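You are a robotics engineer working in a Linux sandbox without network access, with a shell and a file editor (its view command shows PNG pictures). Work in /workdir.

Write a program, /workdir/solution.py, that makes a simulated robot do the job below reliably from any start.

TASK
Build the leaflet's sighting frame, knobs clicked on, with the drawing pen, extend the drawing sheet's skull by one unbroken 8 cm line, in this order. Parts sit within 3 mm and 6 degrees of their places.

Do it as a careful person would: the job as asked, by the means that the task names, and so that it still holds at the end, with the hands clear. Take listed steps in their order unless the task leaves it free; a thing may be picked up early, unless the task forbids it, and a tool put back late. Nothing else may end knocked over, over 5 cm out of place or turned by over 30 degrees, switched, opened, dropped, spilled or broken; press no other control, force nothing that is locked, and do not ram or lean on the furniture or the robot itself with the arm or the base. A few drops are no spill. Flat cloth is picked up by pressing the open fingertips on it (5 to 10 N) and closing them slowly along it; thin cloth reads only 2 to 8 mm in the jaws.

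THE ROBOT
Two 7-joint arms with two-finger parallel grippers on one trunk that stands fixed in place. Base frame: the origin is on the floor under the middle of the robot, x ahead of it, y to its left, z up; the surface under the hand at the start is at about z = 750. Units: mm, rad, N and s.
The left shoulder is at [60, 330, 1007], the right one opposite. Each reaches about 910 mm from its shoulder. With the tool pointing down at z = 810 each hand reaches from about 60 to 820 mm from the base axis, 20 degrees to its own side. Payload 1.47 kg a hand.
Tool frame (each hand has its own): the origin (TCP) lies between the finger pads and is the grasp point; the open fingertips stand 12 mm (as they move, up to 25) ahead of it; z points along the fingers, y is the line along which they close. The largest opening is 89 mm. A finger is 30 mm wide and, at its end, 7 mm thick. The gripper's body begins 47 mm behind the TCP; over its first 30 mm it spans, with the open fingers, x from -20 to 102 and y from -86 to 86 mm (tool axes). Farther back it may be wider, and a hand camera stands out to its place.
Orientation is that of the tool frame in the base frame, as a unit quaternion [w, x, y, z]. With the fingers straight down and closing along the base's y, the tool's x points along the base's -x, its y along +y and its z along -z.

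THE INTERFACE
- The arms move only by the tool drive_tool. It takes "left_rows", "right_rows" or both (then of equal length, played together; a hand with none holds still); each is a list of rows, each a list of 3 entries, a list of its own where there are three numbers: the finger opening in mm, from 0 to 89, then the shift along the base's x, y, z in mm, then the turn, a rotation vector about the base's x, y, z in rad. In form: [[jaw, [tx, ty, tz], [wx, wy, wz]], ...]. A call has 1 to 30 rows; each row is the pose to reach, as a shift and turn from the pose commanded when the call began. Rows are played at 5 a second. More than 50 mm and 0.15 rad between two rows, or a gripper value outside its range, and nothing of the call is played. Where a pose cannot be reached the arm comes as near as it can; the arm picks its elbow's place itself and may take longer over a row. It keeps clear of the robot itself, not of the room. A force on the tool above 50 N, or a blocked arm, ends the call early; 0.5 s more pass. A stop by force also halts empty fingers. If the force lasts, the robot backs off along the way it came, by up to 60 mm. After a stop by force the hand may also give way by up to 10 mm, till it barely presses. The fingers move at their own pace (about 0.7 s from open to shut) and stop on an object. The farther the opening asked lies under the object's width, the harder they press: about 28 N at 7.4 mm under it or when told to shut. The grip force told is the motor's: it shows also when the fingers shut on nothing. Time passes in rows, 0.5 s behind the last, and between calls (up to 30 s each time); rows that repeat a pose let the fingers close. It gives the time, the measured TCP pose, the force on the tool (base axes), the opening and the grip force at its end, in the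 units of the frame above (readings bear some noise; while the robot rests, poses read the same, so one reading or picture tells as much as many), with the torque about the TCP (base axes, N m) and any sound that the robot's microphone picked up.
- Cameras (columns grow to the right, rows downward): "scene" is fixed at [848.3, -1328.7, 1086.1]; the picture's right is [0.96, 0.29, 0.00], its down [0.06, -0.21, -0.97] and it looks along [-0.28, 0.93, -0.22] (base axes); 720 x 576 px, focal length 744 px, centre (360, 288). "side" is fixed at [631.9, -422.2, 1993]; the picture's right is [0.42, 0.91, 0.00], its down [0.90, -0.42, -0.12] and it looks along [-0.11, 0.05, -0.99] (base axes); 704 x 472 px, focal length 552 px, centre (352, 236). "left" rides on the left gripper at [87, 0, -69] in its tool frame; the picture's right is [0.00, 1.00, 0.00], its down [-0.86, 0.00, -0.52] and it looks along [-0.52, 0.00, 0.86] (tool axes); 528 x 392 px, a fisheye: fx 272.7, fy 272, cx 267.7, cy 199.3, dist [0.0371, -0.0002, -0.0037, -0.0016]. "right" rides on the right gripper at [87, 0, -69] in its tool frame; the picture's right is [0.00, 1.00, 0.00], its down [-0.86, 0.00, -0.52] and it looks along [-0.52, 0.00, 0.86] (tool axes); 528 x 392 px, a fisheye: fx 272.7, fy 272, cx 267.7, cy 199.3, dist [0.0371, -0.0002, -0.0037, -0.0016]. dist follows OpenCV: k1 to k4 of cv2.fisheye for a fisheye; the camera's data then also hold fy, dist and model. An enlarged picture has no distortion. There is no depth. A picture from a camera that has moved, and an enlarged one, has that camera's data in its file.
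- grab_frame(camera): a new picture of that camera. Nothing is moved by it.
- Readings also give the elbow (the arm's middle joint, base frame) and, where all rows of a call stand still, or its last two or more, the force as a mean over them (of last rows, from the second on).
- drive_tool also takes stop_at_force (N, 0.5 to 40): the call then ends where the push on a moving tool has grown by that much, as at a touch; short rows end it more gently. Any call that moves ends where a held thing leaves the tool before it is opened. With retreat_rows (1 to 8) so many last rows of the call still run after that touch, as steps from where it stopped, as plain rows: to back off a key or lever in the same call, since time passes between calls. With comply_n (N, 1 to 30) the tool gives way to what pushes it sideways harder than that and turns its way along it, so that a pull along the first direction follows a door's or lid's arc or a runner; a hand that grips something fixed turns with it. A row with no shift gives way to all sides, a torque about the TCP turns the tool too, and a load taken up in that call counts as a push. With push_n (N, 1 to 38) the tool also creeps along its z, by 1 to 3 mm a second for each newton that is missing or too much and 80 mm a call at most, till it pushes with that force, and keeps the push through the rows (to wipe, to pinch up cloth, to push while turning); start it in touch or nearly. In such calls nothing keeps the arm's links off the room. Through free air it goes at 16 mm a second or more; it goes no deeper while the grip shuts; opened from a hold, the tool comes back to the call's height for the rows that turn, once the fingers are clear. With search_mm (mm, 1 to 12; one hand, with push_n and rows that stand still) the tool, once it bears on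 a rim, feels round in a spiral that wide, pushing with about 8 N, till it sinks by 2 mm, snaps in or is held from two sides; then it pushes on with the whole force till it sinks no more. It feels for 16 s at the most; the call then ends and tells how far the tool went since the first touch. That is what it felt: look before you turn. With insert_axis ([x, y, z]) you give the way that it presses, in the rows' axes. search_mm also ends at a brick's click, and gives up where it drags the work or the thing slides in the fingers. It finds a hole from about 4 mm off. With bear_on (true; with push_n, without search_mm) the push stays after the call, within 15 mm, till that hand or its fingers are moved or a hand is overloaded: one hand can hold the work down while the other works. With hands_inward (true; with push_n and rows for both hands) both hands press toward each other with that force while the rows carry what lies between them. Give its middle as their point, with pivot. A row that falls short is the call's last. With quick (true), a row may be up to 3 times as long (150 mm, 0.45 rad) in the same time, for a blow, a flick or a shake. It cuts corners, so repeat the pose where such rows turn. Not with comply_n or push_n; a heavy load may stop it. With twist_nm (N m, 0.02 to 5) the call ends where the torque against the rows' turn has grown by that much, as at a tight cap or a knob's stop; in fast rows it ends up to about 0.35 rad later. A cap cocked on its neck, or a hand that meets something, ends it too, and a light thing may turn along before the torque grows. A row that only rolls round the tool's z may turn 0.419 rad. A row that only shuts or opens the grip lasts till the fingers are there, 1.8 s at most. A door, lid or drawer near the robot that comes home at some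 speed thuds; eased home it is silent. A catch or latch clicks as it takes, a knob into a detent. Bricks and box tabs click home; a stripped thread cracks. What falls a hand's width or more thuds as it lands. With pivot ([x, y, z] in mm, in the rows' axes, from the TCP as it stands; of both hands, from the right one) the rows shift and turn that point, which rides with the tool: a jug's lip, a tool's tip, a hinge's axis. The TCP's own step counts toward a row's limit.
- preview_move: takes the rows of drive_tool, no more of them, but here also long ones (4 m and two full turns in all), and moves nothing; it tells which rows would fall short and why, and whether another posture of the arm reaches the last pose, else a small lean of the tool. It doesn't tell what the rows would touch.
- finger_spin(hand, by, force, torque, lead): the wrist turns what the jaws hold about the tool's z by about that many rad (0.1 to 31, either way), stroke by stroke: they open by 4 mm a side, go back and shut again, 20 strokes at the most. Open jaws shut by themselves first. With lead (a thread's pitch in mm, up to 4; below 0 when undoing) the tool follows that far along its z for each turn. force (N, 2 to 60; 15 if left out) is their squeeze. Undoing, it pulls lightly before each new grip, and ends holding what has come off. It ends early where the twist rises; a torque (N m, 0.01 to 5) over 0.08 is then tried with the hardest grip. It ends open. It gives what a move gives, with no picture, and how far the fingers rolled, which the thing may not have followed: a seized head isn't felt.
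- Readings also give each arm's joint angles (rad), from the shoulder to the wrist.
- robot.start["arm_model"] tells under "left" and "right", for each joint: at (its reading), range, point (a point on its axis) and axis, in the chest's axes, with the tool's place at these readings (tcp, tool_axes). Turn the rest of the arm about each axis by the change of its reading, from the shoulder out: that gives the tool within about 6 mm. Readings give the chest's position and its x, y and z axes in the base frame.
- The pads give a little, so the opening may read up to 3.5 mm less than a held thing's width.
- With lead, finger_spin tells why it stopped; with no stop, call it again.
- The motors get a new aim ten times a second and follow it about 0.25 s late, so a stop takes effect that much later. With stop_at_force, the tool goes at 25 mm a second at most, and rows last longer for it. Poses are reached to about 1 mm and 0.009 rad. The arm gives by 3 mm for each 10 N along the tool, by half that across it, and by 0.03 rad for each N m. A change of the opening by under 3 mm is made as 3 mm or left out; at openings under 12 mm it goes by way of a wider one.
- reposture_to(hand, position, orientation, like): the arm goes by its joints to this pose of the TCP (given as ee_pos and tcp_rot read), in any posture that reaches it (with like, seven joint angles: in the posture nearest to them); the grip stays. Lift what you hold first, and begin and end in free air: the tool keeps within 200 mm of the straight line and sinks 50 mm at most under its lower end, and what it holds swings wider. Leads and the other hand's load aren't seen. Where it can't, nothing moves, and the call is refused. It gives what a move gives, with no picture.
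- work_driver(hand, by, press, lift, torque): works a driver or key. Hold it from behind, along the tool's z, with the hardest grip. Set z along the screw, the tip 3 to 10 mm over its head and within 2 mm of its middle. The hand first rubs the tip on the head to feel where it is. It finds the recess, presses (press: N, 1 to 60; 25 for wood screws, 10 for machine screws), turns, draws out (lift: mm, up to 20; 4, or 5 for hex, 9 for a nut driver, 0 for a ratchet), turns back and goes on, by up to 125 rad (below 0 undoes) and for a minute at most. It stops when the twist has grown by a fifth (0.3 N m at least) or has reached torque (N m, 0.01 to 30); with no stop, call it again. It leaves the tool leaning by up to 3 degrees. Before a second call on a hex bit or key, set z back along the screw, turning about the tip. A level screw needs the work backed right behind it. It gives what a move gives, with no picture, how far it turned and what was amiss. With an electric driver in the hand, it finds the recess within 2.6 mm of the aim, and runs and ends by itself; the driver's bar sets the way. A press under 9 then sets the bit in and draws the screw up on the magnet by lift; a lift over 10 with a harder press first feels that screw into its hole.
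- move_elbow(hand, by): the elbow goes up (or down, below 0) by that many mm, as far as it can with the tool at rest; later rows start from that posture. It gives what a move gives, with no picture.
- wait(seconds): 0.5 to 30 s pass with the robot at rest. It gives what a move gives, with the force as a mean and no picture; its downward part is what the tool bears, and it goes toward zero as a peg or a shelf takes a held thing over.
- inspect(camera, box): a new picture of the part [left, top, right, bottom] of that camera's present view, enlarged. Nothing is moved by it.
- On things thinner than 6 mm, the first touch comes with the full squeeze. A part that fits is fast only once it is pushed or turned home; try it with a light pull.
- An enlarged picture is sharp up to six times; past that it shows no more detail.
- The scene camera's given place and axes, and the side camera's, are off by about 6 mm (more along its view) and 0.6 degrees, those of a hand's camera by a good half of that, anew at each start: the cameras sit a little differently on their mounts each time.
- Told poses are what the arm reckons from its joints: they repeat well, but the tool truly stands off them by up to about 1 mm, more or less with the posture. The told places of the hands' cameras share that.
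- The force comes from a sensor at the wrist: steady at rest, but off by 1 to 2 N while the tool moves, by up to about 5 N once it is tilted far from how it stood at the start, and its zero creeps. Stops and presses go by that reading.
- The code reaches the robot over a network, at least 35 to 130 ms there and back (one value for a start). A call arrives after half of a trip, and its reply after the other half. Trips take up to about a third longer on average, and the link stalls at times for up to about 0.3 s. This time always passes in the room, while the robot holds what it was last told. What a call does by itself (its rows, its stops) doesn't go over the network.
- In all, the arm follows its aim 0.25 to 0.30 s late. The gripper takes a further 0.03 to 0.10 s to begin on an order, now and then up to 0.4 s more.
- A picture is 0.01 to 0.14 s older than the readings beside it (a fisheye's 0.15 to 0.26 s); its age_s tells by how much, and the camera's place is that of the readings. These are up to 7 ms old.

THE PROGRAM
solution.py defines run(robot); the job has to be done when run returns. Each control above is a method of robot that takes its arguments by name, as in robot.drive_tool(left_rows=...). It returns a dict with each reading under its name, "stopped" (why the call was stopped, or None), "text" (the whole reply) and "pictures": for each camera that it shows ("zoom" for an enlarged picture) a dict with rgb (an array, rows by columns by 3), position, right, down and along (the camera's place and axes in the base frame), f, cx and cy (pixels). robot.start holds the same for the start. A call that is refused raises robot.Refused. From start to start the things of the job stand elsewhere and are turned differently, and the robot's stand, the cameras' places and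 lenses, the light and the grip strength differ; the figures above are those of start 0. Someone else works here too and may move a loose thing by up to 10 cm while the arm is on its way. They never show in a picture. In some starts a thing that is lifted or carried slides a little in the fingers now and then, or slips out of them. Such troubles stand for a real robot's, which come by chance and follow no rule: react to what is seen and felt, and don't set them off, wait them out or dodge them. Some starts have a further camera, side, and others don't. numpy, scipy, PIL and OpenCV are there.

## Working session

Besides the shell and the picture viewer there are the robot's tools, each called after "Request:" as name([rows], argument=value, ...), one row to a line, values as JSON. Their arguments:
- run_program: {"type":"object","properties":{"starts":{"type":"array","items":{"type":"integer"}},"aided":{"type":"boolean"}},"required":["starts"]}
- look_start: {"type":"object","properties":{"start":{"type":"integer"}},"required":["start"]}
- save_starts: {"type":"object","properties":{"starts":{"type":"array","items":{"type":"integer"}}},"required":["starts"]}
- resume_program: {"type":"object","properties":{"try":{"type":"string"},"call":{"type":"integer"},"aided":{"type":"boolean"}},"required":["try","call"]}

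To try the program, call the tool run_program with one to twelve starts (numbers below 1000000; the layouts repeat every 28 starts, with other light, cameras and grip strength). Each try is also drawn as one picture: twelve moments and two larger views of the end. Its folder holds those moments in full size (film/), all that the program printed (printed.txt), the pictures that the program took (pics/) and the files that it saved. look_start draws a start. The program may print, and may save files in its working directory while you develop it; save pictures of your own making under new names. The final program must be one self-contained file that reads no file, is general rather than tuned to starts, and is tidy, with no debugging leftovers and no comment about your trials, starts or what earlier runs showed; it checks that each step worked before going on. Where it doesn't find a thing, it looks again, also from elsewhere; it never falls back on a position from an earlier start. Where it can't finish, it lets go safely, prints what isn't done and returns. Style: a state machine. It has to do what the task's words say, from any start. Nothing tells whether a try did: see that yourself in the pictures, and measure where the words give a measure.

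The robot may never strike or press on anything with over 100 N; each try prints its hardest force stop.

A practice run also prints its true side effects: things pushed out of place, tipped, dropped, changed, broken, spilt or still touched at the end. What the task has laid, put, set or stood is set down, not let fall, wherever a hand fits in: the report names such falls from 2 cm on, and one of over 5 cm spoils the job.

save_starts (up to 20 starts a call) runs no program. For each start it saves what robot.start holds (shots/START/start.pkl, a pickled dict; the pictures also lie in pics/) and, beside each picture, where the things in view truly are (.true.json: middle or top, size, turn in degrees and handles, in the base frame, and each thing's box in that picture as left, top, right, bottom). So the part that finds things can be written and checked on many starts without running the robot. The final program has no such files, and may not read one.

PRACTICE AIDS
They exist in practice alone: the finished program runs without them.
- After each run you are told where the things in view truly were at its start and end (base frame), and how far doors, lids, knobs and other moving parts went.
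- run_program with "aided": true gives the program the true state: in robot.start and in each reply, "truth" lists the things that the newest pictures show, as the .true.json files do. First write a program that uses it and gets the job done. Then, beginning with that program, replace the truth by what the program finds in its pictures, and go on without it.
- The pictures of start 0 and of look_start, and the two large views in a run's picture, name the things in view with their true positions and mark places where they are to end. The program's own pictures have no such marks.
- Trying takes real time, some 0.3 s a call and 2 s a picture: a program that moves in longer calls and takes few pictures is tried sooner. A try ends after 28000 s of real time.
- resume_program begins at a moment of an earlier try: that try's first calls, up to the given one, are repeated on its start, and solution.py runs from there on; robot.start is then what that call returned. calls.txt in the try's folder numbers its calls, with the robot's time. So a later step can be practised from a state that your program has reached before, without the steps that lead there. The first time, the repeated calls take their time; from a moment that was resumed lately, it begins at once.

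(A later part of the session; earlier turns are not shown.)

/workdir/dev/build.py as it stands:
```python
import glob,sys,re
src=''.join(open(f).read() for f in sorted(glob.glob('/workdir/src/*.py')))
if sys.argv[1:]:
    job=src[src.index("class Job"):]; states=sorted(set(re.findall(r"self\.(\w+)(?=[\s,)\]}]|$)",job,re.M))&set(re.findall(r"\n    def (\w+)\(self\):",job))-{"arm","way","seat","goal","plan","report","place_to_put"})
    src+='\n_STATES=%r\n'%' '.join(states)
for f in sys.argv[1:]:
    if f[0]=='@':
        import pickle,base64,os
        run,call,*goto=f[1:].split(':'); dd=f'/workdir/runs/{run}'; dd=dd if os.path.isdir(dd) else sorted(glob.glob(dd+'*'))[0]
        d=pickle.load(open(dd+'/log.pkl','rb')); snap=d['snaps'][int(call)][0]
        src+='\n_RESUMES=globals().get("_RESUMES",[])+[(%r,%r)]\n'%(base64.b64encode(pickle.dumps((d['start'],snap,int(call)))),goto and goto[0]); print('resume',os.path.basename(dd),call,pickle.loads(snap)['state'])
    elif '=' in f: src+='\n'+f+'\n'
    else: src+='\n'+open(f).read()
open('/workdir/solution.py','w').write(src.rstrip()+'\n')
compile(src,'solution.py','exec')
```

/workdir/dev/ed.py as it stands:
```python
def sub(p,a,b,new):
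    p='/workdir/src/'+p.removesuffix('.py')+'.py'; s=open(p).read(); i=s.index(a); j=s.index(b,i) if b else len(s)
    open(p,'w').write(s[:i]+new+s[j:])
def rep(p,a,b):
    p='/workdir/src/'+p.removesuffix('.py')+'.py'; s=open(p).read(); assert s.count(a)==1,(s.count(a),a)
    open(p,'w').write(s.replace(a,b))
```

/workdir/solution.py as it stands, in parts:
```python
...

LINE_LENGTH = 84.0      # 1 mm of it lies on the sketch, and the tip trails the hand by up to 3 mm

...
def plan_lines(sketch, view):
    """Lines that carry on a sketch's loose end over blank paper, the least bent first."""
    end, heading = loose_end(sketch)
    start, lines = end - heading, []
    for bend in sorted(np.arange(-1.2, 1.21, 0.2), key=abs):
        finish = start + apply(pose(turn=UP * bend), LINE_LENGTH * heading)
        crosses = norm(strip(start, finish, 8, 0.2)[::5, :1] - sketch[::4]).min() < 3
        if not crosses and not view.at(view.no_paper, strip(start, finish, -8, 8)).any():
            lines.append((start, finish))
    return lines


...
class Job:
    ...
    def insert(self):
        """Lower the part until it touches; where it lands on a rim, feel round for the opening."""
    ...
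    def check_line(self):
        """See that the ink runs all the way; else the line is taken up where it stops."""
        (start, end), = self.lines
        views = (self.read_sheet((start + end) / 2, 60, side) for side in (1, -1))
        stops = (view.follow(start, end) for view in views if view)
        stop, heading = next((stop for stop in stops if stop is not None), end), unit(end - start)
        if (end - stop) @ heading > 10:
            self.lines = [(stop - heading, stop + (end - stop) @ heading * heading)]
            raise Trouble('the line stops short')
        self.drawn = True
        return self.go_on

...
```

```bash
cd /workdir && export OMP_NUM_THREADS=1 OPENBLAS_NUM_THREADS=1 && python - <<'EOF'
import sys; sys.path.insert(0,'dev')
from ed import *
rep('h_plan','''LINE_LENGTH = 84.0      # 1 mm of it lies on the sketch, and the tip trails the hand by up to 3 mm''','''LINE_LENGTH = 86.0      # 2 mm of it lie on the sketch, and the tip trails the hand by up to 3 mm''')
rep('h_plan','''    start, lines = end - heading, []''','''    start, lines = end - 2 * heading, []''')
rep('j_job','''        if (end - stop) @ heading > 10:''','''        if (end - stop) @ heading > 8:''')
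EOF
python dev/build.py dev/m_debug.py && wc -l solution.py
```

```text
2463 solution.py
```

Request:
run_program(starts=[47,48,49,50,51,52,53,54,55,56,57,59], aided=true)

```text
start 47: the program ran to its end; ended at 3322 s after 1761 calls; force stops 0; side effects: none; picture: runs/036_start47/film.png
truly, at the start (base frame, mm): frame base middle [419.0, -177.0, 761.0], turned -78.0 degrees; grooved post middle [450.0, 121.0, 836.0], turned -98.0 degrees; grooved post middle [439.0, 47.0, 836.0], turned -98.0 degrees; bottom rail middle [337.0, 284.0, 778.0], turned -98.0 degrees; grid pane middle [468.0, 260.0, 806.0], turned -98.0 degrees; top rail middle [400.0, 265.0, 780.0], turned -98.0 degrees; sight rod middle [383.0, 115.0, 790.0], turned -98.0 degrees; sight sleeve middle [246.0, -93.0, 770.0], turned -156.0 degrees; peep sight middle [301.0, 178.0, 792.0], turned -98.0 degrees; post knob middle [308.0, 116.0, 778.0], turned -98.0 degrees; post knob middle [325.0, -82.0, 760.0], turned -97.0 degrees; drawing pen middle [697.0, 26.0, 756.0], turned -173.0 degrees; drawing sheet middle [700.0, -104.0, 750.0], its own corners [[552.0, 101.0, 750.0], [550.0, -309.0, 758.0], [848.0, -310.0, 754.0], [848.0, 110.0, 754.0]], 100% lying open; frame board middle [378.0, 187.0, 764.0], turned -98.0 degrees
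truly, at the end (base frame, mm): frame base middle [420.0, -177.0, 761.0], turned -78.0 degrees; grooved post middle [483.0, -247.0, 836.0], turned -79.0 degrees; grooved post middle [451.0, -89.0, 836.0], turned -79.0 degrees; bottom rail middle [468.0, -168.0, 782.0], turned -78.0 degrees; grid pane middle [468.0, -168.0, 844.0], turned -78.0 degrees; top rail middle [468.0, -168.0, 902.0], turned -78.0 degrees; sight rod middle [384.0, 116.0, 790.0], turned -98.0 degrees; sight sleeve middle [246.0, -93.0, 770.0], turned -156.0 degrees; peep sight middle [301.0, 178.0, 792.0], turned -98.0 degrees; post knob middle [451.0, -222.0, 781.0], turned -79.0 degrees; post knob middle [325.0, -82.0, 760.0], turned -97.0 degrees; drawing pen middle [697.0, 26.0, 756.0], turned -173.0 degrees; drawing sheet middle [700.0, -104.0, 750.0], its own corners [[552.0, 101.0, 750.0], [550.0, -309.0, 758.0], [848.0, -310.0, 754.0], [848.0, 110.0, 754.0]], 100% lying open; frame leaflet middle [346.0, -560.0, 883.0], turned -91.0 degrees
SUMMARY seated 5 calls 1760 events ['67:the post stops 5 mm short of its seat', '181:the top rail stops 11 mm short of its seat', '241:the knob has slid in the jaws', '271:the knob slipped out of the fingers', '457:the fingers missed the knob', '628:the fingers missed the knob', '723:the fingers missed the knob', '817:the fingers missed the knob', '975:the fingers missed the knob', '1073:the fingers missed the knob', '1169:the fingers missed the knob', '1334:the fingers missed the knob', '1496:there is no free way for the left arm', '1594:the fingers missed the knob', '1751:there is no free way for the left arm']

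start 48: the program ran to its end; ended at 748 s after 465 calls; force stops 0; side effects: none; picture: runs/036_start48/film.png
truly, at the start (base frame, mm): frame base middle [424.0, -238.0, 761.0], turned 11.0 degrees; grooved post middle [436.0, 23.0, 836.0], turned -85.0 degrees; grooved post middle [442.0, -51.0, 836.0], turned -85.0 degrees; bottom rail middle [288.0, 156.0, 778.0], turned -85.0 degrees; grid pane middle [421.0, 163.0, 806.0], turned -85.0 degrees; top rail middle [354.0, 152.0, 780.0], turned -85.0 degrees; sight rod middle [372.0, 3.0, 790.0], turned -85.0 degrees; sight sleeve middle [378.0, -62.0, 788.0], turned -85.0 degrees; peep sight middle [278.0, 45.0, 792.0], turned -85.0 degrees; post knob middle [298.0, -14.0, 778.0], turned -85.0 degrees; post knob middle [241.0, -149.0, 760.0], turned 120.0 degrees; drawing pen middle [697.0, -25.0, 756.0], turned -173.0 degrees; drawing sheet middle [700.0, -154.0, 750.0], its own corners [[552.0, 51.0, 750.0], [550.0, -360.0, 758.0], [848.0, -360.0, 754.0], [848.0, 60.0, 754.0]], 100% lying open; frame board middle [351.0, 71.0, 764.0], turned -85.0 degrees; pen cap middle [690.0, 34.0, 758.0], turned -173.0 degrees; brown wrapping paper middle [674.0, 303.0, 752.0], its own corners [[553.0, 415.0, 750.0], [608.0, 191.0, 752.0], [800.0, 179.0, 753.0], [740.0, 484.0, 756.0]], 100% lying open
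truly, at the end (base frame, mm): frame base middle [424.0, -238.0, 761.0], turned 11.0 degrees; grooved post middle [493.0, -176.0, 836.0], turned -169.0 degrees; grooved post middle [336.0, -207.0, 836.0], turned 11.0 degrees; bottom rail middle [416.0, -191.0, 782.0], turned 11.0 degrees; grid pane middle [415.0, -191.0, 844.0], turned 11.0 degrees; top rail middle [415.0, -191.0, 902.0], turned -169.0 degrees; sight rod middle [434.0, -290.0, 790.0], turned 83.0 degrees; sight sleeve middle [434.0, -290.0, 792.0], turned -169.0 degrees; peep sight middle [434.0, -290.0, 836.0], turned 11.0 degrees; post knob middle [336.0, -207.0, 917.0], turned -33.0 degrees; post knob middle [493.0, -176.0, 917.0], turned 64.0 degrees; drawing pen middle [697.0, -24.0, 756.0], turned -130.0 degrees; drawing sheet middle [699.0, -155.0, 750.0], its own corners [[546.0, 45.0, 750.0], [555.0, -365.0, 758.0], [853.0, -358.0, 754.0], [842.0, 62.0, 754.0]], 100% lying open; frame leaflet middle [363.0, -642.0, 883.0], turned -90.0 degrees
SUMMARY seated 11 calls 465 events []

start 49: the program ran to its end; ended at 730 s after 471 calls; force stops 0; side effects: none; picture: runs/036_start49/film.png
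truly, at the start (base frame, mm): frame base middle [355.0, -258.0, 761.0], turned -54.0 degrees; grooved post middle [453.0, 38.0, 836.0], turned -80.0 degrees; grooved post middle [466.0, -36.0, 836.0], turned -80.0 degrees; bottom rail middle [296.0, 158.0, 778.0], turned -80.0 degrees; grid pane middle [428.0, 176.0, 806.0], turned -80.0 degrees; top rail middle [362.0, 159.0, 780.0], turned -80.0 degrees; sight rod middle [392.0, 12.0, 790.0], turned -80.0 degrees; sight sleeve middle [403.0, -52.0, 788.0], turned -80.0 degrees; peep sight middle [295.0, 47.0, 792.0], turned -80.0 degrees; post knob middle [320.0, -10.0, 778.0], turned -80.0 degrees; post knob middle [330.0, -69.0, 778.0], turned -80.0 degrees; drawing pen middle [693.0, -71.0, 756.0], turned -178.0 degrees; drawing sheet middle [700.0, -204.0, 750.0], its own corners [[552.0, 1.0, 750.0], [550.0, -410.0, 758.0], [848.0, -410.0, 754.0], [848.0, 10.0, 754.0]], 100% lying open; frame board middle [365.0, 79.0, 764.0], turned -80.0 degrees; pen cap middle [691.0, -12.0, 758.0], turned -178.0 degrees; brown wrapping paper middle [674.0, 253.0, 752.0], its own corners [[553.0, 365.0, 750.0], [608.0, 141.0, 752.0], [800.0, 129.0, 753.0], [740.0, 434.0, 756.0]], 100% lying open
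truly, at the end (base frame, mm): frame base middle [355.0, -258.0, 761.0], turned -54.0 degrees; grooved post middle [441.0, -296.0, 836.0], turned -54.0 degrees; grooved post middle [347.0, -165.0, 836.0], turned 126.0 degrees; bottom rail middle [393.0, -230.0, 782.0], turned -54.0 degrees; grid pane middle [394.0, -230.0, 844.0], turned -54.0 degrees; top rail middle [394.0, -231.0, 902.0], turned -54.0 degrees; sight rod middle [313.0, -289.0, 790.0], turned -54.0 degrees; sight sleeve middle [313.0, -290.0, 792.0], turned -54.0 degrees; peep sight middle [313.0, -289.0, 836.0], turned -54.0 degrees; post knob middle [347.0, -165.0, 917.0], turned -99.0 degrees; post knob middle [441.0, -296.0, 917.0], turned 83.0 degrees; drawing pen middle [693.0, -71.0, 756.0], turned -178.0 degrees; drawing sheet middle [699.0, -204.0, 750.0], its own corners [[552.0, 1.0, 750.0], [550.0, -410.0, 758.0], [848.0, -410.0, 754.0], [848.0, 10.0, 754.0]], 100% lying open; frame leaflet middle [356.0, -698.0, 883.0], turned -88.0 degrees
SUMMARY seated 11 calls 471 events ['96:the bottom rail has slid in the jaws', '419:the drawing pen has slid in the jaws']

start 50: the program ran to its end; ended at 1165 s after 689 calls; force stops 0; side effects: none; picture: runs/036_start50/film.png
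truly, at the start (base frame, mm): frame base middle [351.0, -230.0, 761.0], turned 157.0 degrees; grooved post middle [467.0, 70.0, 836.0], turned -79.0 degrees; grooved post middle [482.0, -3.0, 836.0], turned -79.0 degrees; bottom rail middle [306.0, 186.0, 778.0], turned -79.0 degrees; grid pane middle [437.0, 207.0, 806.0], turned -79.0 degrees; top rail middle [371.0, 189.0, 780.0], turned -79.0 degrees; sight rod middle [406.0, 43.0, 790.0], turned -79.0 degrees; sight sleeve middle [419.0, -21.0, 788.0], turned -79.0 degrees; peep sight middle [308.0, 74.0, 792.0], turned -79.0 degrees; post knob middle [335.0, 18.0, 778.0], turned -79.0 degrees; post knob middle [347.0, -41.0, 778.0], turned -79.0 degrees; drawing pen middle [697.0, -25.0, 756.0], turned -173.0 degrees; drawing sheet middle [700.0, -154.0, 750.0], its own corners [[552.0, 51.0, 750.0], [550.0, -360.0, 758.0], [848.0, -360.0, 754.0], [848.0, 60.0, 754.0]], 100% lying open; frame board middle [377.0, 108.0, 764.0], turned -79.0 degrees; brown wrapping paper middle [674.0, 303.0, 752.0], its own corners [[553.0, 415.0, 750.0], [608.0, 191.0, 752.0], [800.0, 179.0, 753.0], [740.0, 484.0, 756.0]], 100% lying open; pen cap middle [690.0, 34.0, 758.0], turned -173.0 degrees
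truly, at the end (base frame, mm): frame base middle [351.0, -231.0, 761.0], turned 157.0 degrees; grooved post middle [258.0, -243.0, 836.0], turned 157.0 degrees; grooved post middle [405.0, -306.0, 836.0], turned -23.0 degrees; bottom rail middle [331.0, -274.0, 782.0], turned -24.0 degrees; grid pane middle [332.0, -275.0, 844.0], turned -23.0 degrees; top rail middle [331.0, -275.0, 902.0], turned -23.0 degrees; sight rod middle [371.0, -183.0, 790.0], turned 144.0 degrees; sight sleeve middle [371.0, -184.0, 792.0], turned -23.0 degrees; peep sight middle [371.0, -184.0, 836.0], turned 157.0 degrees; post knob middle [405.0, -306.0, 917.0], turned 112.0 degrees; post knob middle [258.0, -243.0, 917.0], turned -123.0 degrees; drawing pen middle [698.0, -25.0, 756.0], turned -174.0 degrees; drawing sheet middle [700.0, -155.0, 750.0], its own corners [[556.0, 52.0, 750.0], [548.0, -359.0, 758.0], [847.0, -363.0, 754.0], [852.0, 57.0, 754.0]], 100% lying open; frame leaflet middle [376.0, -629.0, 883.0], turned -86.0 degrees
SUMMARY seated 11 calls 689 events ['119:the bottom rail slipped out of the fingers', '194:the bottom rail has slid in the jaws', '486:the line stops short', '529:the drawing pen has slid in the jaws', '595:the drawing pen has slid in the jaws', '634:the drawing pen has slid in the jaws']

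start 51: the program ran to its end; ended at 1601 s after 604 calls; force stops 0; side effects: none; picture: runs/036_start51/film.png
truly, at the start (base frame, mm): frame base middle [365.0, -233.0, 761.0], turned -86.0 degrees; grooved post middle [435.0, 64.0, 836.0], turned -91.0 degrees; grooved post middle [434.0, -11.0, 836.0], turned -91.0 degrees; bottom rail middle [301.0, 211.0, 778.0], turned -91.0 degrees; grid pane middle [434.0, 205.0, 806.0], turned -91.0 degrees; top rail middle [366.0, 200.0, 780.0], turned -91.0 degrees; sight rod middle [370.0, 50.0, 790.0], turned -91.0 degrees; sight sleeve middle [369.0, -15.0, 788.0], turned -91.0 degrees; peep sight middle [280.0, 101.0, 792.0], turned -91.0 degrees; post knob middle [295.0, 41.0, 778.0], turned -91.0 degrees; post knob middle [294.0, -19.0, 778.0], turned -91.0 degrees; drawing pen middle [697.0, -25.0, 756.0], turned -173.0 degrees; drawing sheet middle [700.0, -154.0, 750.0], its own corners [[552.0, 51.0, 750.0], [550.0, -360.0, 758.0], [848.0, -360.0, 754.0], [848.0, 60.0, 754.0]], 100% lying open; frame board middle [355.0, 120.0, 764.0], turned -91.0 degrees; pen cap middle [690.0, 34.0, 758.0], turned -173.0 degrees; brown wrapping paper middle [674.0, 303.0, 752.0], its own corners [[553.0, 415.0, 750.0], [608.0, 191.0, 752.0], [800.0, 179.0, 753.0], [740.0, 484.0, 756.0]], 100% lying open
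truly, at the end (base frame, mm): frame base middle [365.0, -233.0, 761.0], turned -86.0 degrees; grooved post middle [419.0, -310.0, 836.0], turned -85.0 degrees; grooved post middle [407.0, -150.0, 836.0], turned 94.0 degrees; bottom rail middle [412.0, -230.0, 782.0], turned 94.0 degrees; grid pane middle [573.0, 208.0, 752.0], turned -96.0 degrees; top rail middle [366.0, 201.0, 780.0], turned -90.0 degrees; sight rod middle [370.0, 50.0, 790.0], turned -91.0 degrees; sight sleeve middle [369.0, -15.0, 788.0], turned -91.0 degrees; peep sight middle [280.0, 101.0, 792.0], turned -91.0 degrees; post knob middle [295.0, 41.0, 778.0], turned -91.0 degrees; post knob middle [294.0, -19.0, 778.0], turned -91.0 degrees; drawing pen middle [697.0, -25.0, 756.0], turned -173.0 degrees; drawing sheet middle [700.0, -154.0, 750.0], its own corners [[552.0, 51.0, 750.0], [550.0, -360.0, 758.0], [848.0, -360.0, 754.0], [848.0, 60.0, 754.0]], 100% lying open; frame leaflet middle [360.0, -610.0, 883.0], turned -94.0 degrees
SUMMARY seated 3 calls 604 events ['119:the grid pane slipped out of the fingers']

start 52: the program ran to its end; ended at 695 s after 423 calls; force stops 0; side effects: none; picture: runs/036_start52/film.png
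truly, at the start (base frame, mm): frame base middle [442.0, -188.0, 761.0], turned -87.0 degrees; grooved post middle [528.0, 81.0, 836.0], turned -92.0 degrees; grooved post middle [524.0, 6.0, 836.0], turned -92.0 degrees; bottom rail middle [399.0, 231.0, 778.0], turned -92.0 degrees; grid pane middle [531.0, 221.0, 806.0], turned -92.0 degrees; top rail middle [463.0, 219.0, 780.0], turned -92.0 degrees; sight rod middle [462.0, 69.0, 790.0], turned -92.0 degrees; sight sleeve middle [307.0, -221.0, 770.0], turned -68.0 degrees; peep sight middle [374.0, 122.0, 792.0], turned -92.0 degrees; post knob middle [387.0, 62.0, 778.0], turned -92.0 degrees; post knob middle [384.0, 2.0, 778.0], turned -92.0 degrees; drawing pen middle [745.0, -24.0, 756.0], turned -179.0 degrees; drawing sheet middle [750.0, -154.0, 750.0], its own corners [[602.0, 51.0, 750.0], [600.0, -360.0, 758.0], [898.0, -360.0, 754.0], [898.0, 60.0, 754.0]], 100% lying open; frame board middle [450.0, 139.0, 764.0], turned -92.0 degrees; brown wrapping paper middle [724.0, 303.0, 752.0], its own corners [[603.0, 415.0, 750.0], [658.0, 191.0, 752.0], [850.0, 179.0, 753.0], [790.0, 484.0, 756.0]], 100% lying open; buff packing paper middle [759.0, 308.0, 752.0], its own corners [[639.0, 474.0, 756.0], [644.0, 161.0, 760.0], [874.0, 154.0, 761.0], [879.0, 474.0, 756.0]], 100% lying open
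truly, at the end (base frame, mm): frame base middle [442.0, -188.0, 761.0], turned -87.0 degrees; grooved post middle [494.0, -266.0, 836.0], turned -87.0 degrees; grooved post middle [487.0, -106.0, 836.0], turned 93.0 degrees; bottom rail middle [490.0, -186.0, 782.0], turned 93.0 degrees; grid pane middle [490.0, -186.0, 844.0], turned 93.0 degrees; top rail middle [490.0, -186.0, 902.0], turned -87.0 degrees; sight rod middle [390.0, -191.0, 790.0], turned -41.0 degrees; sight sleeve middle [390.0, -191.0, 792.0], turned -89.0 degrees; peep sight middle [391.0, -191.0, 836.0], turned 93.0 degrees; post knob middle [487.0, -106.0, 917.0], turned -87.0 degrees; post knob middle [494.0, -266.0, 917.0], turned 92.0 degrees; drawing pen middle [747.0, -25.0, 756.0], turned -179.0 degrees; drawing sheet middle [750.0, -154.0, 750.0], its own corners [[605.0, 52.0, 750.0], [598.0, -358.0, 758.0], [897.0, -362.0, 754.0], [901.0, 58.0, 754.0]], 100% lying open; frame leaflet middle [417.0, -564.0, 883.0], turned -92.0 degrees
SUMMARY seated 11 calls 423 events ['371:the drawing pen has slid in the jaws']

start 53: the program ran to its end; ended at 687 s after 443 calls; force stops 0; side effects: none; picture: runs/036_start53/film.png
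truly, at the start (base frame, mm): frame base middle [407.0, -253.0, 761.0], turned -80.0 degrees; grooved post middle [444.0, 31.0, 836.0], turned -98.0 degrees; grooved post middle [434.0, -43.0, 836.0], turned -98.0 degrees; bottom rail middle [330.0, 193.0, 778.0], turned -98.0 degrees; grid pane middle [462.0, 170.0, 806.0], turned -98.0 degrees; top rail middle [393.0, 174.0, 780.0], turned -98.0 degrees; sight rod middle [378.0, 25.0, 790.0], turned -98.0 degrees; sight sleeve middle [369.0, -39.0, 788.0], turned -98.0 degrees; peep sight middle [295.0, 87.0, 792.0], turned -98.0 degrees; post knob middle [302.0, 25.0, 778.0], turned -98.0 degrees; post knob middle [265.0, -144.0, 760.0], turned 6.0 degrees; drawing pen middle [697.0, -25.0, 756.0], turned -173.0 degrees; drawing sheet middle [700.0, -154.0, 750.0], its own corners [[552.0, 51.0, 750.0], [550.0, -360.0, 758.0], [848.0, -360.0, 754.0], [848.0, 60.0, 754.0]], 100% lying open; frame board middle [372.0, 96.0, 764.0], turned -98.0 degrees; pen cap middle [690.0, 34.0, 758.0], turned -173.0 degrees; brown wrapping paper middle [674.0, 303.0, 752.0], its own corners [[553.0, 415.0, 750.0], [608.0, 191.0, 752.0], [800.0, 179.0, 753.0], [740.0, 484.0, 756.0]], 100% lying open
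truly, at the end (base frame, mm): frame base middle [407.0, -253.0, 761.0], turned -80.0 degrees; grooved post middle [468.0, -323.0, 836.0], turned -80.0 degrees; grooved post middle [440.0, -165.0, 836.0], turned 100.0 degrees; bottom rail middle [454.0, -244.0, 782.0], turned -80.0 degrees; grid pane middle [454.0, -244.0, 844.0], turned -80.0 degrees; top rail middle [455.0, -244.0, 902.0], turned -80.0 degrees; sight rod middle [356.0, -262.0, 790.0], turned -12.0 degrees; sight sleeve middle [356.0, -262.0, 792.0], turned -102.0 degrees; peep sight middle [356.0, -262.0, 836.0], turned -80.0 degrees; post knob middle [440.0, -165.0, 917.0], turned -123.0 degrees; post knob middle [468.0, -323.0, 917.0], turned -51.0 degrees; drawing pen middle [697.0, -25.0, 756.0], turned -117.0 degrees; drawing sheet middle [701.0, -155.0, 750.0], its own corners [[556.0, 52.0, 750.0], [549.0, -359.0, 758.0], [847.0, -363.0, 754.0], [852.0, 57.0, 754.0]], 100% lying open; frame leaflet middle [359.0, -624.0, 883.0], turned -88.0 degrees
SUMMARY seated 11 calls 443 events ['346:the drawing pen has slid in the jaws']

start 54: the program ran to its end; ended at 1628 s after 829 calls; force stops 0; side effects: none; picture: runs/036_start54/film.png
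truly, at the start (base frame, mm): frame base middle [435.0, -189.0, 761.0], turned -84.0 degrees; grooved post middle [474.0, 114.0, 836.0], turned -90.0 degrees; grooved post middle [473.0, 39.0, 836.0], turned -90.0 degrees; bottom rail middle [340.0, 260.0, 778.0], turned -90.0 degrees; grid pane middle [473.0, 254.0, 806.0], turned -90.0 degrees; top rail middle [405.0, 249.0, 780.0], turned -90.0 degrees; sight rod middle [409.0, 99.0, 790.0], turned -90.0 degrees; sight sleeve middle [408.0, 34.0, 788.0], turned -90.0 degrees; peep sight middle [319.0, 150.0, 792.0], turned -90.0 degrees; post knob middle [334.0, 90.0, 778.0], turned -90.0 degrees; post knob middle [333.0, 30.0, 778.0], turned -90.0 degrees; drawing pen middle [747.0, 25.0, 756.0], turned -173.0 degrees; drawing sheet middle [750.0, -104.0, 750.0], its own corners [[602.0, 101.0, 750.0], [600.0, -310.0, 758.0], [898.0, -310.0, 754.0], [898.0, 110.0, 754.0]], 100% lying open; frame board middle [394.0, 169.0, 764.0], turned -90.0 degrees; pen cap middle [740.0, 84.0, 758.0], turned -173.0 degrees; graphite pencil middle [716.0, -373.0, 754.0], turned -2.0 degrees
truly, at the end (base frame, mm): frame base middle [435.0, -189.0, 761.0], turned -84.0 degrees; grooved post middle [492.0, -263.0, 836.0], turned -84.0 degrees; grooved post middle [475.0, -104.0, 836.0], turned 96.0 degrees; bottom rail middle [483.0, -184.0, 782.0], turned 96.0 degrees; grid pane middle [483.0, -184.0, 844.0], turned 96.0 degrees; top rail middle [483.0, -184.0, 902.0], turned -84.0 degrees; sight rod middle [383.0, -194.0, 790.0], turned -16.0 degrees; sight sleeve middle [383.0, -194.0, 792.0], turned -106.0 degrees; peep sight middle [384.0, -194.0, 836.0], turned -84.0 degrees; post knob middle [475.0, -104.0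, 917.0], turned -84.0 degrees; post knob middle [492.0, -263.0, 917.0], turned -161.0 degrees; drawing pen middle [747.0, 25.0, 756.0], turned -172.0 degrees; drawing sheet middle [750.0, -104.0, 750.0], its own corners [[604.0, 102.0, 750.0], [599.0, -309.0, 758.0], [897.0, -311.0, 754.0], [900.0, 109.0, 754.0]], 100% lying open; frame leaflet middle [429.0, -587.0, 883.0], turned -89.0 degrees
SUMMARY seated 11 calls 829 events ['60:the post slipped out of the fingers', '127:the post slipped out of the fingers', '181:the post has slid in the jaws', '225:the post has slid in the jaws', '270:the base is not where it was', '309:the post slipped out of the fingers', '367:the post slipped out of the fingers', '529:the top rail slipped out of the fingers']

start 55: the program ran to its end; ended at 840 s after 503 calls; force stops 0; side effects: none; picture: runs/036_start55/film.png
truly, at the start (base frame, mm): frame base middle [401.0, -301.0, 761.0], turned -73.0 degrees; grooved post middle [524.0, 8.0, 836.0], turned -84.0 degrees; grooved post middle [532.0, -66.0, 836.0], turned -84.0 degrees; bottom rail middle [374.0, 138.0, 778.0], turned -84.0 degrees; grid pane middle [507.0, 147.0, 806.0], turned -84.0 degrees; top rail middle [439.0, 135.0, 780.0], turned -84.0 degrees; sight rod middle [461.0, -14.0, 790.0], turned -84.0 degrees; sight sleeve middle [468.0, -78.0, 788.0], turned -84.0 degrees; peep sight middle [366.0, 26.0, 792.0], turned -84.0 degrees; post knob middle [387.0, -32.0, 778.0], turned -84.0 degrees; post knob middle [394.0, -91.0, 778.0], turned -84.0 degrees; drawing pen middle [745.0, -48.0, 756.0], turned 180.0 degrees; drawing sheet middle [750.0, -204.0, 750.0], its own corners [[602.0, 1.0, 750.0], [600.0, -410.0, 758.0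], [898.0, -410.0, 754.0], [898.0, 10.0, 754.0]], 100% lying open; frame board middle [438.0, 54.0, 764.0], turned -84.0 degrees; graphite pencil middle [716.0, -473.0, 754.0], turned -2.0 degrees; brown wrapping paper middle [724.0, 253.0, 752.0], its own corners [[603.0, 365.0, 750.0], [658.0, 141.0, 752.0], [850.0, 129.0, 753.0], [790.0, 434.0, 756.0]], 100% lying open
truly, at the end (base frame, mm): frame base middle [401.0, -300.0, 761.0], turned -72.0 degrees; grooved post middle [471.0, -362.0, 836.0], turned -72.0 degrees; grooved post middle [423.0, -209.0, 836.0], turned 108.0 degrees; bottom rail middle [447.0, -285.0, 782.0], turned -72.0 degrees; grid pane middle [447.0, -285.0, 844.0], turned -72.0 degrees; top rail middle [448.0, -286.0, 902.0], turned -73.0 degrees; sight rod middle [352.0, -316.0, 790.0], turned -49.0 degrees; sight sleeve middle [352.0, -315.0, 792.0], turned -27.0 degrees; peep sight middle [352.0, -315.0, 836.0], turned -72.0 degrees; post knob middle [423.0, -209.0, 917.0], turned -72.0 degrees; post knob middle [471.0, -362.0, 917.0], turned 18.0 degrees; drawing pen middle [746.0, -48.0, 756.0], turned 178.0 degrees; drawing sheet middle [750.0, -204.0, 750.0], its own corners [[602.0, 1.0, 750.0], [600.0, -410.0, 758.0], [898.0, -410.0, 754.0], [898.0, 10.0, 754.0]], 100% lying open; frame leaflet middle [408.0, -659.0, 883.0], turned -87.0 degrees
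SUMMARY seated 11 calls 503 events ['147:the top rail stops 10 mm short of its seat', '388:the drawing pen has slid in the jaws', '436:the line stops short']

start 56: the program ran to its end; ended at 889 s after 512 calls; force stops 0; side effects: none; picture: runs/036_start56/film.png
truly, at the start (base frame, mm): frame base middle [391.0, -287.0, 761.0], turned 0.0 degrees; grooved post middle [463.0, 27.0, 836.0], turned -79.0 degrees; grooved post middle [477.0, -47.0, 836.0], turned -79.0 degrees; bottom rail middle [304.0, 144.0, 778.0], turned -79.0 degrees; grid pane middle [436.0, 164.0, 806.0], turned -79.0 degrees; top rail middle [370.0, 146.0, 780.0], turned -79.0 degrees; sight rod middle [402.0, 0.0, 790.0], turned -79.0 degrees; sight sleeve middle [464.0, -183.0, 770.0], turned -40.0 degrees; peep sight middle [305.0, 32.0, 792.0], turned -79.0 degrees; post knob middle [330.0, -24.0, 778.0], turned -79.0 degrees; post knob middle [341.0, -83.0, 778.0], turned -79.0 degrees; drawing pen middle [697.0, -75.0, 756.0], turned -173.0 degrees; drawing sheet middle [700.0, -204.0, 750.0], its own corners [[552.0, 1.0, 750.0], [550.0, -410.0, 758.0], [848.0, -410.0, 754.0], [848.0, 10.0, 754.0]], 100% lying open; graphite pencil middle [666.0, -473.0, 754.0], turned -2.0 degrees; frame board middle [375.0, 66.0, 764.0], turned -79.0 degrees; dip pen middle [665.0, -527.0, 754.0], turned 95.0 degrees
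truly, at the end (base frame, mm): frame base middle [391.0, -287.0, 761.0], turned 0.0 degrees; grooved post middle [470.0, -238.0, 836.0], turned -1.0 degrees; grooved post middle [310.0, -239.0, 836.0], turned 0.0 degrees; bottom rail middle [390.0, -239.0, 782.0], turned 0.0 degrees; grid pane middle [390.0, -239.0, 844.0], turned -179.0 degrees; top rail middle [391.0, -239.0, 902.0], turned 0.0 degrees; sight rod middle [391.0, -339.0, 790.0], turned -90.0 degrees; sight sleeve middle [392.0, -338.0, 792.0], turned -130.0 degrees; peep sight middle [392.0, -339.0, 836.0], turned 0.0 degrees; post knob middle [310.0, -239.0, 917.0], turned 1.0 degrees; post knob middle [470.0, -238.0, 917.0], turned -179.0 degrees; drawing pen middle [696.0, -75.0, 756.0], turned 7.0 degrees; drawing sheet middle [699.0, -204.0, 750.0], its own corners [[555.0, 3.0, 750.0], [547.0, -408.0, 758.0], [845.0, -412.0, 754.0], [851.0, 7.0, 754.0]], 100% lying open; frame leaflet middle [362.0, -680.0, 883.0], turned -92.0 degrees
SUMMARY seated 11 calls 512 events ['143:the grid pane stops 6 mm short of its seat']

start 57: the program ran to its end; ended at 765 s after 458 calls; force stops 0; side effects: none; picture: runs/036_start57/film.png
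truly, at the start (base frame, mm): frame base middle [399.0, -132.0, 761.0], turned -180.0 degrees; grooved post middle [479.0, 118.0, 836.0], turned -92.0 degrees; grooved post middle [476.0, 43.0, 836.0], turned -92.0 degrees; bottom rail middle [350.0, 268.0, 778.0], turned -92.0 degrees; grid pane middle [483.0, 258.0, 806.0], turned -92.0 degrees; top rail middle [415.0, 255.0, 780.0], turned -92.0 degrees; sight rod middle [414.0, 105.0, 790.0], turned -92.0 degrees; sight sleeve middle [411.0, 40.0, 788.0], turned -92.0 degrees; peep sight middle [326.0, 159.0, 792.0], turned -92.0 degrees; post knob middle [338.0, 98.0, 778.0], turned -92.0 degrees; post knob middle [230.0, -38.0, 760.0], turned -105.0 degrees; drawing pen middle [697.0, 75.0, 756.0], turned -173.0 degrees; drawing sheet middle [700.0, -54.0, 750.0], its own corners [[552.0, 151.0, 750.0], [550.0, -260.0, 758.0], [848.0, -260.0, 754.0], [848.0, 160.0, 754.0]], 100% lying open; frame board middle [402.0, 176.0, 764.0], turned -92.0 degrees; graphite pencil middle [666.0, -323.0, 754.0], turned -2.0 degrees; frame leaflet middle [350.0, -520.0, 883.0], turned -94.0 degrees
truly, at the end (base frame, mm): frame base middle [400.0, -132.0, 761.0], turned -180.0 degrees; grooved post middle [320.0, -181.0, 836.0], turned -180.0 degrees; grooved post middle [480.0, -180.0, 836.0], turned 0.0 degrees; bottom rail middle [400.0, -180.0, 782.0], turned 1.0 degrees; grid pane middle [401.0, -180.0, 844.0], turned -180.0 degrees; top rail middle [400.0, -181.0, 902.0], turned -180.0 degrees; sight rod middle [399.0, -80.0, 790.0], turned 0.0 degrees; sight sleeve middle [400.0, -80.0, 792.0], turned -90.0 degrees; peep sight middle [399.0, -80.0, 836.0], turned -180.0 degrees; post knob middle [480.0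, -180.0, 917.0], turned 136.0 degrees; post knob middle [320.0, -181.0, 917.0], turned -105.0 degrees; drawing pen middle [694.0, 74.0, 756.0], turned -172.0 degrees; drawing sheet middle [697.0, -54.0, 750.0], its own corners [[547.0, 149.0, 750.0], [551.0, -262.0, 758.0], [849.0, -258.0, 754.0], [843.0, 162.0, 754.0]], 100% lying open; frame leaflet middle [350.0, -520.0, 883.0], turned -94.0 degrees
SUMMARY seated 11 calls 458 events ['100:the bottom rail has slid in the jaws']

start 59: the program ran to its end; ended at 887 s after 516 calls; force stops 0; side effects: none; picture: runs/036_start59/film.png
truly, at the start (base frame, mm): frame base middle [401.0, -321.0, 761.0], turned 0.0 degrees; grooved post middle [478.0, 28.0, 836.0], turned -90.0 degrees; grooved post middle [478.0, -47.0, 836.0], turned -90.0 degrees; bottom rail middle [343.0, 173.0, 778.0], turned -90.0 degrees; grid pane middle [476.0, 168.0, 806.0], turned -90.0 degrees; top rail middle [408.0, 163.0, 780.0], turned -90.0 degrees; sight rod middle [413.0, 13.0, 790.0], turned -90.0 degrees; sight sleeve middle [413.0, -52.0, 788.0], turned -90.0 degrees; peep sight middle [323.0, 63.0, 792.0], turned -90.0 degrees; post knob middle [338.0, 3.0, 778.0], turned -90.0 degrees; post knob middle [346.0, -236.0, 760.0], turned 3.0 degrees; drawing pen middle [697.0, -75.0, 756.0], turned -173.0 degrees; drawing sheet middle [700.0, -204.0, 750.0], its own corners [[552.0, 1.0, 750.0], [550.0, -410.0, 758.0], [848.0, -410.0, 754.0], [848.0, 10.0, 754.0]], 100% lying open; frame board middle [398.0, 83.0, 764.0], turned -90.0 degrees; graphite pencil middle [666.0, -473.0, 754.0], turned -2.0 degrees; dip pen middle [665.0, -527.0, 754.0], turned 95.0 degrees
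truly, at the end (base frame, mm): frame base middle [402.0, -321.0, 761.0], turned 0.0 degrees; grooved post middle [482.0, -272.0, 836.0], turned -180.0 degrees; grooved post middle [321.0, -273.0, 836.0], turned 0.0 degrees; bottom rail middle [402.0, -273.0, 782.0], turned -180.0 degrees; grid pane middle [401.0, -273.0, 844.0], turned -179.0 degrees; top rail middle [401.0, -273.0, 902.0], turned -179.0 degrees; sight rod middle [402.0, -372.0, 790.0], turned -179.0 degrees; sight sleeve middle [402.0, -372.0, 792.0], turned -67.0 degrees; peep sight middle [402.0, -373.0, 836.0], turned -180.0 degrees; post knob middle [321.0, -273.0, 917.0], turned 135.0 degrees; post knob middle [482.0, -273.0, 918.0], turned 3.0 degrees; drawing pen middle [697.0, -75.0, 756.0], turned -173.0 degrees; drawing sheet middle [700.0, -204.0, 750.0], its own corners [[552.0, 1.0, 750.0], [550.0, -410.0, 758.0], [848.0, -410.0, 754.0], [848.0, 10.0, 754.0]], 100% lying open; frame leaflet middle [362.0, -658.0, 883.0], turned -83.0 degrees; graphite pencil middle [666.0, -473.0, 754.0], turned -2.0 degrees; dip pen middle [665.0, -527.0, 754.0], turned 95.0 degrees
SUMMARY seated 10 calls 516 events ['310:there is no free way for the right arm', '339:there is no free way for the right arm', '367:there is no free way for the right arm', '435:there is no free way for the right arm', '441:there is no free way for the right arm', '447:there is no free way for the right arm', '453:there is no free way for the right arm', '459:there is no free way for the right arm', '465:there is no free way for the right arm', '471:there is no free way for the right arm', '477:there is no free way for the right arm', '483:there is no free way for the right arm', '489:there is no free way for the right arm',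 '495:there is no free way for the right arm', '501:there is no free way for the right arm', '507:there is no free way for the right arm', '516:there is no free way for the right arm']
```

```bash
cd /workdir && rm -rf old/src_036 && cp -r src old/src_036 && dev/pq 036_start59 195 460 170 | head -150
```

```text
 == approach knob @198
 fit#45 knob s=0.60/1.0 d=[1.0 0.9 0.1] r=[-0 -0 -0] at=[346.9 -236.5 750.1]
 == grasp knob @207
 210 t341 drive l n4 j28 [-0.0 -35.6 -18.1] {sf: 4} -> [346.7 -222.5 782.1] F[0.0 0.7 0.5] w28.0 g0 
 == lift knob @211
 == use knob @212
 == carry knob @212
 == align knob @216
 fit#46 knob s=0.79/0.8 d=[0.1 -0.2 -0.4] r=[0 -0 0] at=[483.9 -271.2 940.2]
 fit#47 base s=0.67/0.2 d=[-1.4 -0.9 -0.0] r=[0 -0 2] at=[402.1 -321.2 750.0]
 fit#48 post s=0.00/0.0 d=[-0.0 0.0 0.0] r=[0 0 0] at=[481.8 -272.7 754.0]
 == insert knob @220
 221 t355 drive l n4 j0 [0.0 0.0 -17.0] {sf: 5} -> [481.8 -258.7 940.4] F[-0.4 0.8 0.6] w20.0 g28 STOP 4 (left) FORCE 
 == release knob @221
 == press knob @223
 242 t395 drive r n4 j0 [0.0 0.0 -16.0] {sf: 3} -> [482.0 -272.6 953.0] F[0.3 -0.1 0.8] w0.0 g23 STOP 4 (right) FORCE 
 == check knob @243
 fit#49 knob s=0.71/1.0 d=[0.3 0.4 2.3] r=[6 -2 -0] at=[482.1 -272.2 908.3]
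 == choose knob @245
 way seat right cost 1.2 lean 0.25 from [413 12 754] tilt 0 to [402 -373 754] 1s
 == approach sight rod @245
 fit#50 sight rod s=0.84/0.8 d=[-0.5 0.5 -0.2] r=[2 -1 -0] at=[413.2 13.1 753.8]
 == grasp sight rod @250
 253 t412 drive r n4 j24 [3.8 -9.2 -38.8] {sf: 4} -> [413.5 12.9 824.1] F[-0.1 0.5 -0.3] w24.4 g0 
 == lift sight rod @254
 == use sight rod @255
 == carry sight rod @255
 == align sight rod @262
 fit#51 sight rod s=0.77/0.4 d=[-0.0 0.0 0.4] r=[-0 7 0] at=[402.9 -372.9 793.6]
 fit#52 base s=0.53/0.3 d=[0.6 1.1 -0.2] r=[-0 -1 1] at=[402.8 -320.1 749.8]
 == insert sight rod @266
 267 t431 drive r n5 j0 [0.0 0.0 -23.0] {sf: 5} -> [402.6 -372.3 823.6] F[0.1 -0.2 0.3] w10.0 g27 STOP 5 (right) FORCE 
 == release sight rod @267
 == check sight rod @269
 fit#53 sight rod s=0.66/0.8 d=[-0.6 -0.1 -0.3] r=[-1 -4 0] at=[402.7 -372.3 753.7]
 == choose sight rod @271
 way seat right cost 2.9 lean 0.25 from [413 -53 768] tilt 0 to [403 -372 772] 1s
 == approach sight sleeve @271
 fit#54 sight sleeve s=0.66/1.0 d=[-1.3 -0.5 0.3] r=[-0 0 -0] at=[414.1 -52.1 768.3]
 == grasp sight sleeve @278
 281 t451 drive r n4 j32 [-9.9 0.0 -38.8] {sf: 4} -> [414.0 -52.0 809.4] F[0.0 -0.1 0.4] w32.4 g0 
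 == lift sight sleeve @282
 == use sight sleeve @283
 == carry sight sleeve @283
 == align sight sleeve @289
 fit#55 sight sleeve s=0.58/0.4 d=[-1.8 0.0 0.9] r=[0 -6 -0] at=[401.3 -373.1 848.6]
 fit#56 base s=0.46/0.3 d=[0.4 0.2 -0.3] r=[0 -1 -2] at=[403.1 -319.9 749.7]
 fit#57 sight rod s=0.68/0.6 d=[-0.9 -0.2 -0.1] r=[-1 -1 0] at=[402.6 -372.1 753.9]
 == insert sight sleeve @293
 294 t470 drive r n12 j0 [0.0 0.0 -60.0] {sf: 5} -> [404.0 -371.2 813.7] F[-0.4 -0.1 0.3] w18.0 g27 STOP 12 (right) FORCE 
 == release sight sleeve @294
 == check sight sleeve @296
 fit#58 sight sleeve s=0.71/0.9 d=[1.0 0.5 1.0] r=[-5 8 -0] at=[403.4 -371.7 773.0]
 == choose sight sleeve @298
 way seat right cost 2.2 lean 0.00 from [323 63 768] tilt 0 to [403 -372 812] 0s
 == approach peep sight @298
 posture differs [0.67 0.01 0.31 2.03 -0.00 1.10 -0.59] [0.98 0.01 0.00 2.03 0.00 1.10 -0.59]
 fit#59 peep sight s=0.67/1.0 d=[-1.5 0.3 0.2] r=[1 2 4] at=[323.4 64.0 768.2]
 == grasp peep sight @305
 308 t489 drive r n4 j18 [0.0 -0.0 -40.0] {sf: 4} -> [323.4 64.0 818.2] F[0.4 0.0 -0.1] w17.6 g0 
 == lift peep sight @309
 == use peep sight @310
 == carry peep sight @310
 !! TROUBLE there is no free way for the right arm
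 == recover peep sight @310
 == examine peep sight @311
 examined#60 s=0.69 v=0.6 tone=0.26 moved=[0.6 0.1 0.3] swing=0.3 at=[401.0 -65.6 1094.8] tilt=0.4 1s true [401.0, -66.0, 1095.0] tilt 0
 fit#61 peep sight s=0.90/0.2 d=[-0.1 0.1 1.0] r=[-0 -2 -0] at=[401.0 -65.3 1069.8]
 == survey peep sight @322
 fit#66 board s=0.84/0.9 d=[0.1 0.0 -1.2] r=[-3 0 0] at=[398.2 82.2 748.8]
 fit#72 base s=0.41/0.5 d=[0.5 -0.5 -0.4] r=[-26 -6 -8] at=[440.2 -360.3 749.6]
 fit#73 post s=0.06/0.3 d=[-1.3 -0.3 0.0] r=[2 -13 -4] at=[360.0 -313.2 754.0]
 fit#74 post s=0.28/0.2 d=[-1.4 -3.1 -0.1] r=[18 -7 -19] at=[520.0 -307.0 753.9]
 fit#75 bottom rail s=0.43/0.6 d=[0.7 4.9 0.6] r=[6 -0 -18] at=[438.1 -316.8 772.6]
 fit#76 grid pane s=0.22/0.5 d=[-1.0 -1.3 -0.1] r=[17 -3 -5] at=[439.7 -310.6 791.9]
 fit#77 top rail s=0.18/0.7 d=[-0.0 -0.2 0.1] r=[-0 1 -11] at=[438.7 -311.7 896.1]
 fit#78 knob s=0.06/0.9 d=[1.3 4.8 2.1] r=[-6 2 1] at=[356.1 -320.4 908.1]
 fit#79 knob s=0.00/0.0 d=[0.0 0.0 0.0] r=[0 0 -0] at=[518.7 -310.1 906.0]
 fit#80 sight rod s=0.08/0.3 d=[2.1 -1.4 -0.9] r=[10 14 -0] at=[438.4 -411.3 753.1]
 fit#81 sight sleeve s=0.29/0.7 d=[8.4 -1.9 -0.9] r=[8 33 -1] at=[431.5 -413.6 771.1]
 fit#82 base s=0.29/0.5 d=[0.9 4.2 0.9] r=[-14 7 -72] at=[404.0 -315.7 750.9]
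 fit#83 post s=0.00/0.0 d=[0.0 0.0 0.0] r=[0 0 0] at=[322.9 -272.4 754.0]
 fit#84 post s=0.43/0.1 d=[0.7 0.9 0.1] r=[-3 3 -1] at=[482.2 -272.4 754.1]
 fit#85 bottom rail s=0.68/0.3 d=[2.4 -0.5 -0.9] r=[15 -1 6] at=[400.4 -271.4 771.1]
 fit#86 grid pane s=0.42/0.3 d=[0.1 1.5 0.3] r=[9 -0 -9] at=[402.8 -273.4 792.3]
 fit#87 top rail s=0.82/0.6 d=[1.7 1.1 0.7] r=[24 -0 10] at=[401.2 -273.0 896.7]
 fit#88 knob s=0.62/1.0 d=[0.5 -0.2 -2.2] r=[1 1 0] at=[320.9 -274.1 903.8]
 fit#89 knob s=0.72/0.2 d=[0.1 0.6 0.3] r=[-0 -0 0] at=[483.4 -271.6 906.3]
 fit#90 sight rod s=0.71/0.3 d=[1.4 -0.8 -0.5] r=[4 5 -0] at=[401.8 -371.8 753.5]
 fit#91 sight sleeve s=0.54/0.7 d=[0.5 -0.4 -0.7] r=[4 4 -0] at=[401.9 -371.9 771.3]
 fit#96 leaflet s=0.72/0.5 d=[0.7 -2.6 1.0] r=[-36 -10 1] at=[368.9 -657.8 751.0]
 fit#97 leaflet s=0.73/0.5 d=[0.5 -2.8 1.0] r=[-36 -10 1] at=[368.4 -657.9 751.0]
 == resume peep sight @330
 == go_on peep sight @330
 way on use seat right cost 1.6 lean 0.00 to [403 -372 812] 1s
 == use peep sight @330
 == carry peep sight @339
 !! TROUBLE there is no free way for the right arm
 == recover peep sight @339
 == examine peep sight @340
 examined#98 s=0.69 v=0.6 tone=0.23 moved=[0.3 -0.3 1.3] swing=0.2 at=[400.9 -66.4 1094.7] tilt=0.5 1s true [400.0, -67.0, 1095.0] tilt 0
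 fit#99 peep sight s=0.93/0.2 d=[-0.0 0.0 1.0] r=[-0 -4 -0] at=[400.9 -66.5 1069.7]
 == survey peep sight @351
 fit#104 board s=0.84/0.9 d=[0.0 0.0 -1.0] r=[-2 -1 0] at=[398.1 82.2 749.0]
 fit#110 base s=0.41/0.5 d=[0.7 -0.5 -0.4] r=[-26 -6 -11] at=[440.3 -360.6 749.6]
 fit#111 post s=0.20/0.5 d=[-3.0 -1.9 -0.1] r=[17 -27 1] at=[361.6 -311.9 753.9]
 fit#112 post s=0.25/0.2 d=[-1.4 -3.0 -0.1] r=[19 -8 -16] at=[520.0 -307.4 753.9]
 fit#113 bottom rail s=0.43/0.6 d=[0.6 4.8 0.6] r=[4 -1 -12] at=[438.1 -316.9 772.6]
 fit#114 grid pane s=0.22/0.5 d=[-1.5 -1.4 -0.1] r=[15 -2 -3] at=[440.1 -310.7 791.9]
 fit#115 top rail s=0.20/0.7 d=[-0.0 -0.5 0.0] r=[0 1 -8] at=[438.7 -311.6 896.0]
 fit#116 knob s=0.08/0.9 d=[2.5 4.6 2.0] r=[-6 3 0] at=[354.8 -320.5 908.0]
 fit#117 knob s=0.00/0.0 d=[0.0 0.0 0.0] r=[0 0 0] at=[518.6 -310.4 906.0]
 fit#118 sight rod s=0.13/0.3 d=[2.1 -1.1 -0.7] r=[7 15 -0] at=[438.4 -412.0 753.3]
 fit#119 sight sleeve s=0.32/0.7 d=[8.6 -2.2 -1.1] r=[10 30 4] at=[431.1 -413.7 770.9]
 fit#120 base s=0.32/0.5 d=[-1.3 -0.9 -0.2] r=[6 -1 -1] at=[401.9 -320.8 749.8]
 fit#121 post s=0.00/0.0 d=[0.0 0.0 0.0] r=[0 0 0] at=[322.9 -272.4 754.0]
 fit#122 post s=0.55/0.1 d=[-0.3 0.4 0.3] r=[-20 -0 -5] at=[483.2 -271.8 754.3]
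 fit#123 bottom rail s=0.71/0.2 d=[2.3 -0.6 -0.9] r=[7 -1 6] at=[400.6 -271.3 771.1]
 fit#124 grid pane s=0.43/0.3 d=[-0.2 1.3 0.3] r=[14 -1 -5] at=[403.1 -273.3 792.3]
 fit#125 top rail s=0.83/0.6 d=[1.7 1.1 0.7] r=[24 -1 9] at=[401.2 -273.0 896.7]
 fit#126 knob s=0.65/1.0 d=[0.7 -0.2 -2.3] r=[1 1 0] at=[320.6 -274.1 903.7]
 fit#127 knob s=0.71/0.2 d=[0.3 0.5 0.3] r=[-0 0 0] at=[483.4 -271.8 906.3]
 fit#128 sight rod s=0.71/0.3 d=[0.7 -0.9 -0.5] r=[5 8 0] at=[402.5 -371.4 753.5]
 fit#129 sight sleeve s=0.58/0.7 d=[0.7 -0.2 -0.3] r=[4 10 -0] at=[401.8 -372.1 771.7]
 fit#134 leaflet s=0.72/0.5 d=[0.9 -2.2 1.0] r=[-36 -10 4] at=[369.3 -658.0 751.0]
 == resume peep sight @358
 == go_on peep sight @358
 way on use seat right cost 1.6 lean 0.00 to [403 -372 812] 1s
 == use peep sight @358
 == carry peep sight @367
 !! TROUBLE there is no free way for the right arm
 == recover peep sight @367
 == examine peep sight @368
 examined#136 s=0.68 v=0.6 tone=0.24 moved=[0.8 0.3 0.6] swing=0.2 at=[401.6 -66.3 1094.6] tilt=0.4 1s true [401.0, -66.0, 1095.0] tilt 0
 fit#137 peep sight s=0.92/0.2 d=[0.0 0.1 0.9] r=[-0 -2 -0] at=[401.5 -66.2 1069.7]
 == survey peep sight @379
 fit#142 board s=0.83/0.9 d=[0.1 0.0 -0.9] r=[-3 1 0] at=[398.0 82.5 749.1]
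 fit#148 base s=0.40/0.5 d=[0.7 -0.5 -0.6] r=[-24 -5 -10] at=[440.7 -360.6 749.4]
 fit#149 post s=0.11/0.3 d=[0.1 -0.8 0.1] r=[3 3 4] at=[358.9 -312.9 754.1]
 fit#150 post s=0.27/0.2 d=[-1.4 -3.1 -0.1] r=[20 -8 -18] at=[520.3 -307.4 753.9]
 fit#151 bottom rail s=0.42/0.6 d=[0.9 5.0 0.5] r=[6 -1 -16] at=[438.2 -317.1 772.5]
 fit#152 grid pane s=0.21/0.5 d=[-1.5 -1.2 -0.2] r=[15 -4 -7] at=[440.4 -310.9 791.8]
 fit#153 top rail s=0.19/0.7 d=[-0.0 -0.8 -0.1] r=[2 -0 -2] at=[439.0 -311.3 895.9]
 fit#154 knob s=0.07/0.9 d=[1.0 4.8 2.1] r=[-6 1 1] at=[356.7 -320.5 908.1]
 fit#155 knob s=0.00/0.0 d=[0.0 0.0 0.0] r=[0 0 -0] at=[519.0 -310.5 906.0]
 fit#156 sight rod s=0.05/0.3 d=[1.8 -0.8 -0.6] r=[6 13 0] at=[439.0 -412.1 753.4]
 fit#157 sight sleeve s=0.28/0.7 d=[8.6 -1.6 -0.8] r=[8 34 2] at=[431.6 -414.2 771.2]
 fit#158 base s=0.29/0.5 d=[-1.3 -0.7 0.1] r=[5 -8 8] at=[401.9 -320.6 750.1]
 fit#159 post s=0.00/0.0 d=[0.0 0.0 0.0] r=[0 0 0] at=[322.9 -272.4 754.0]
 fit#160 post s=0.45/0.1 d=[0.4 0.5 0.1] r=[-3 2 -0] at=[482.4 -272.0 754.1]
```

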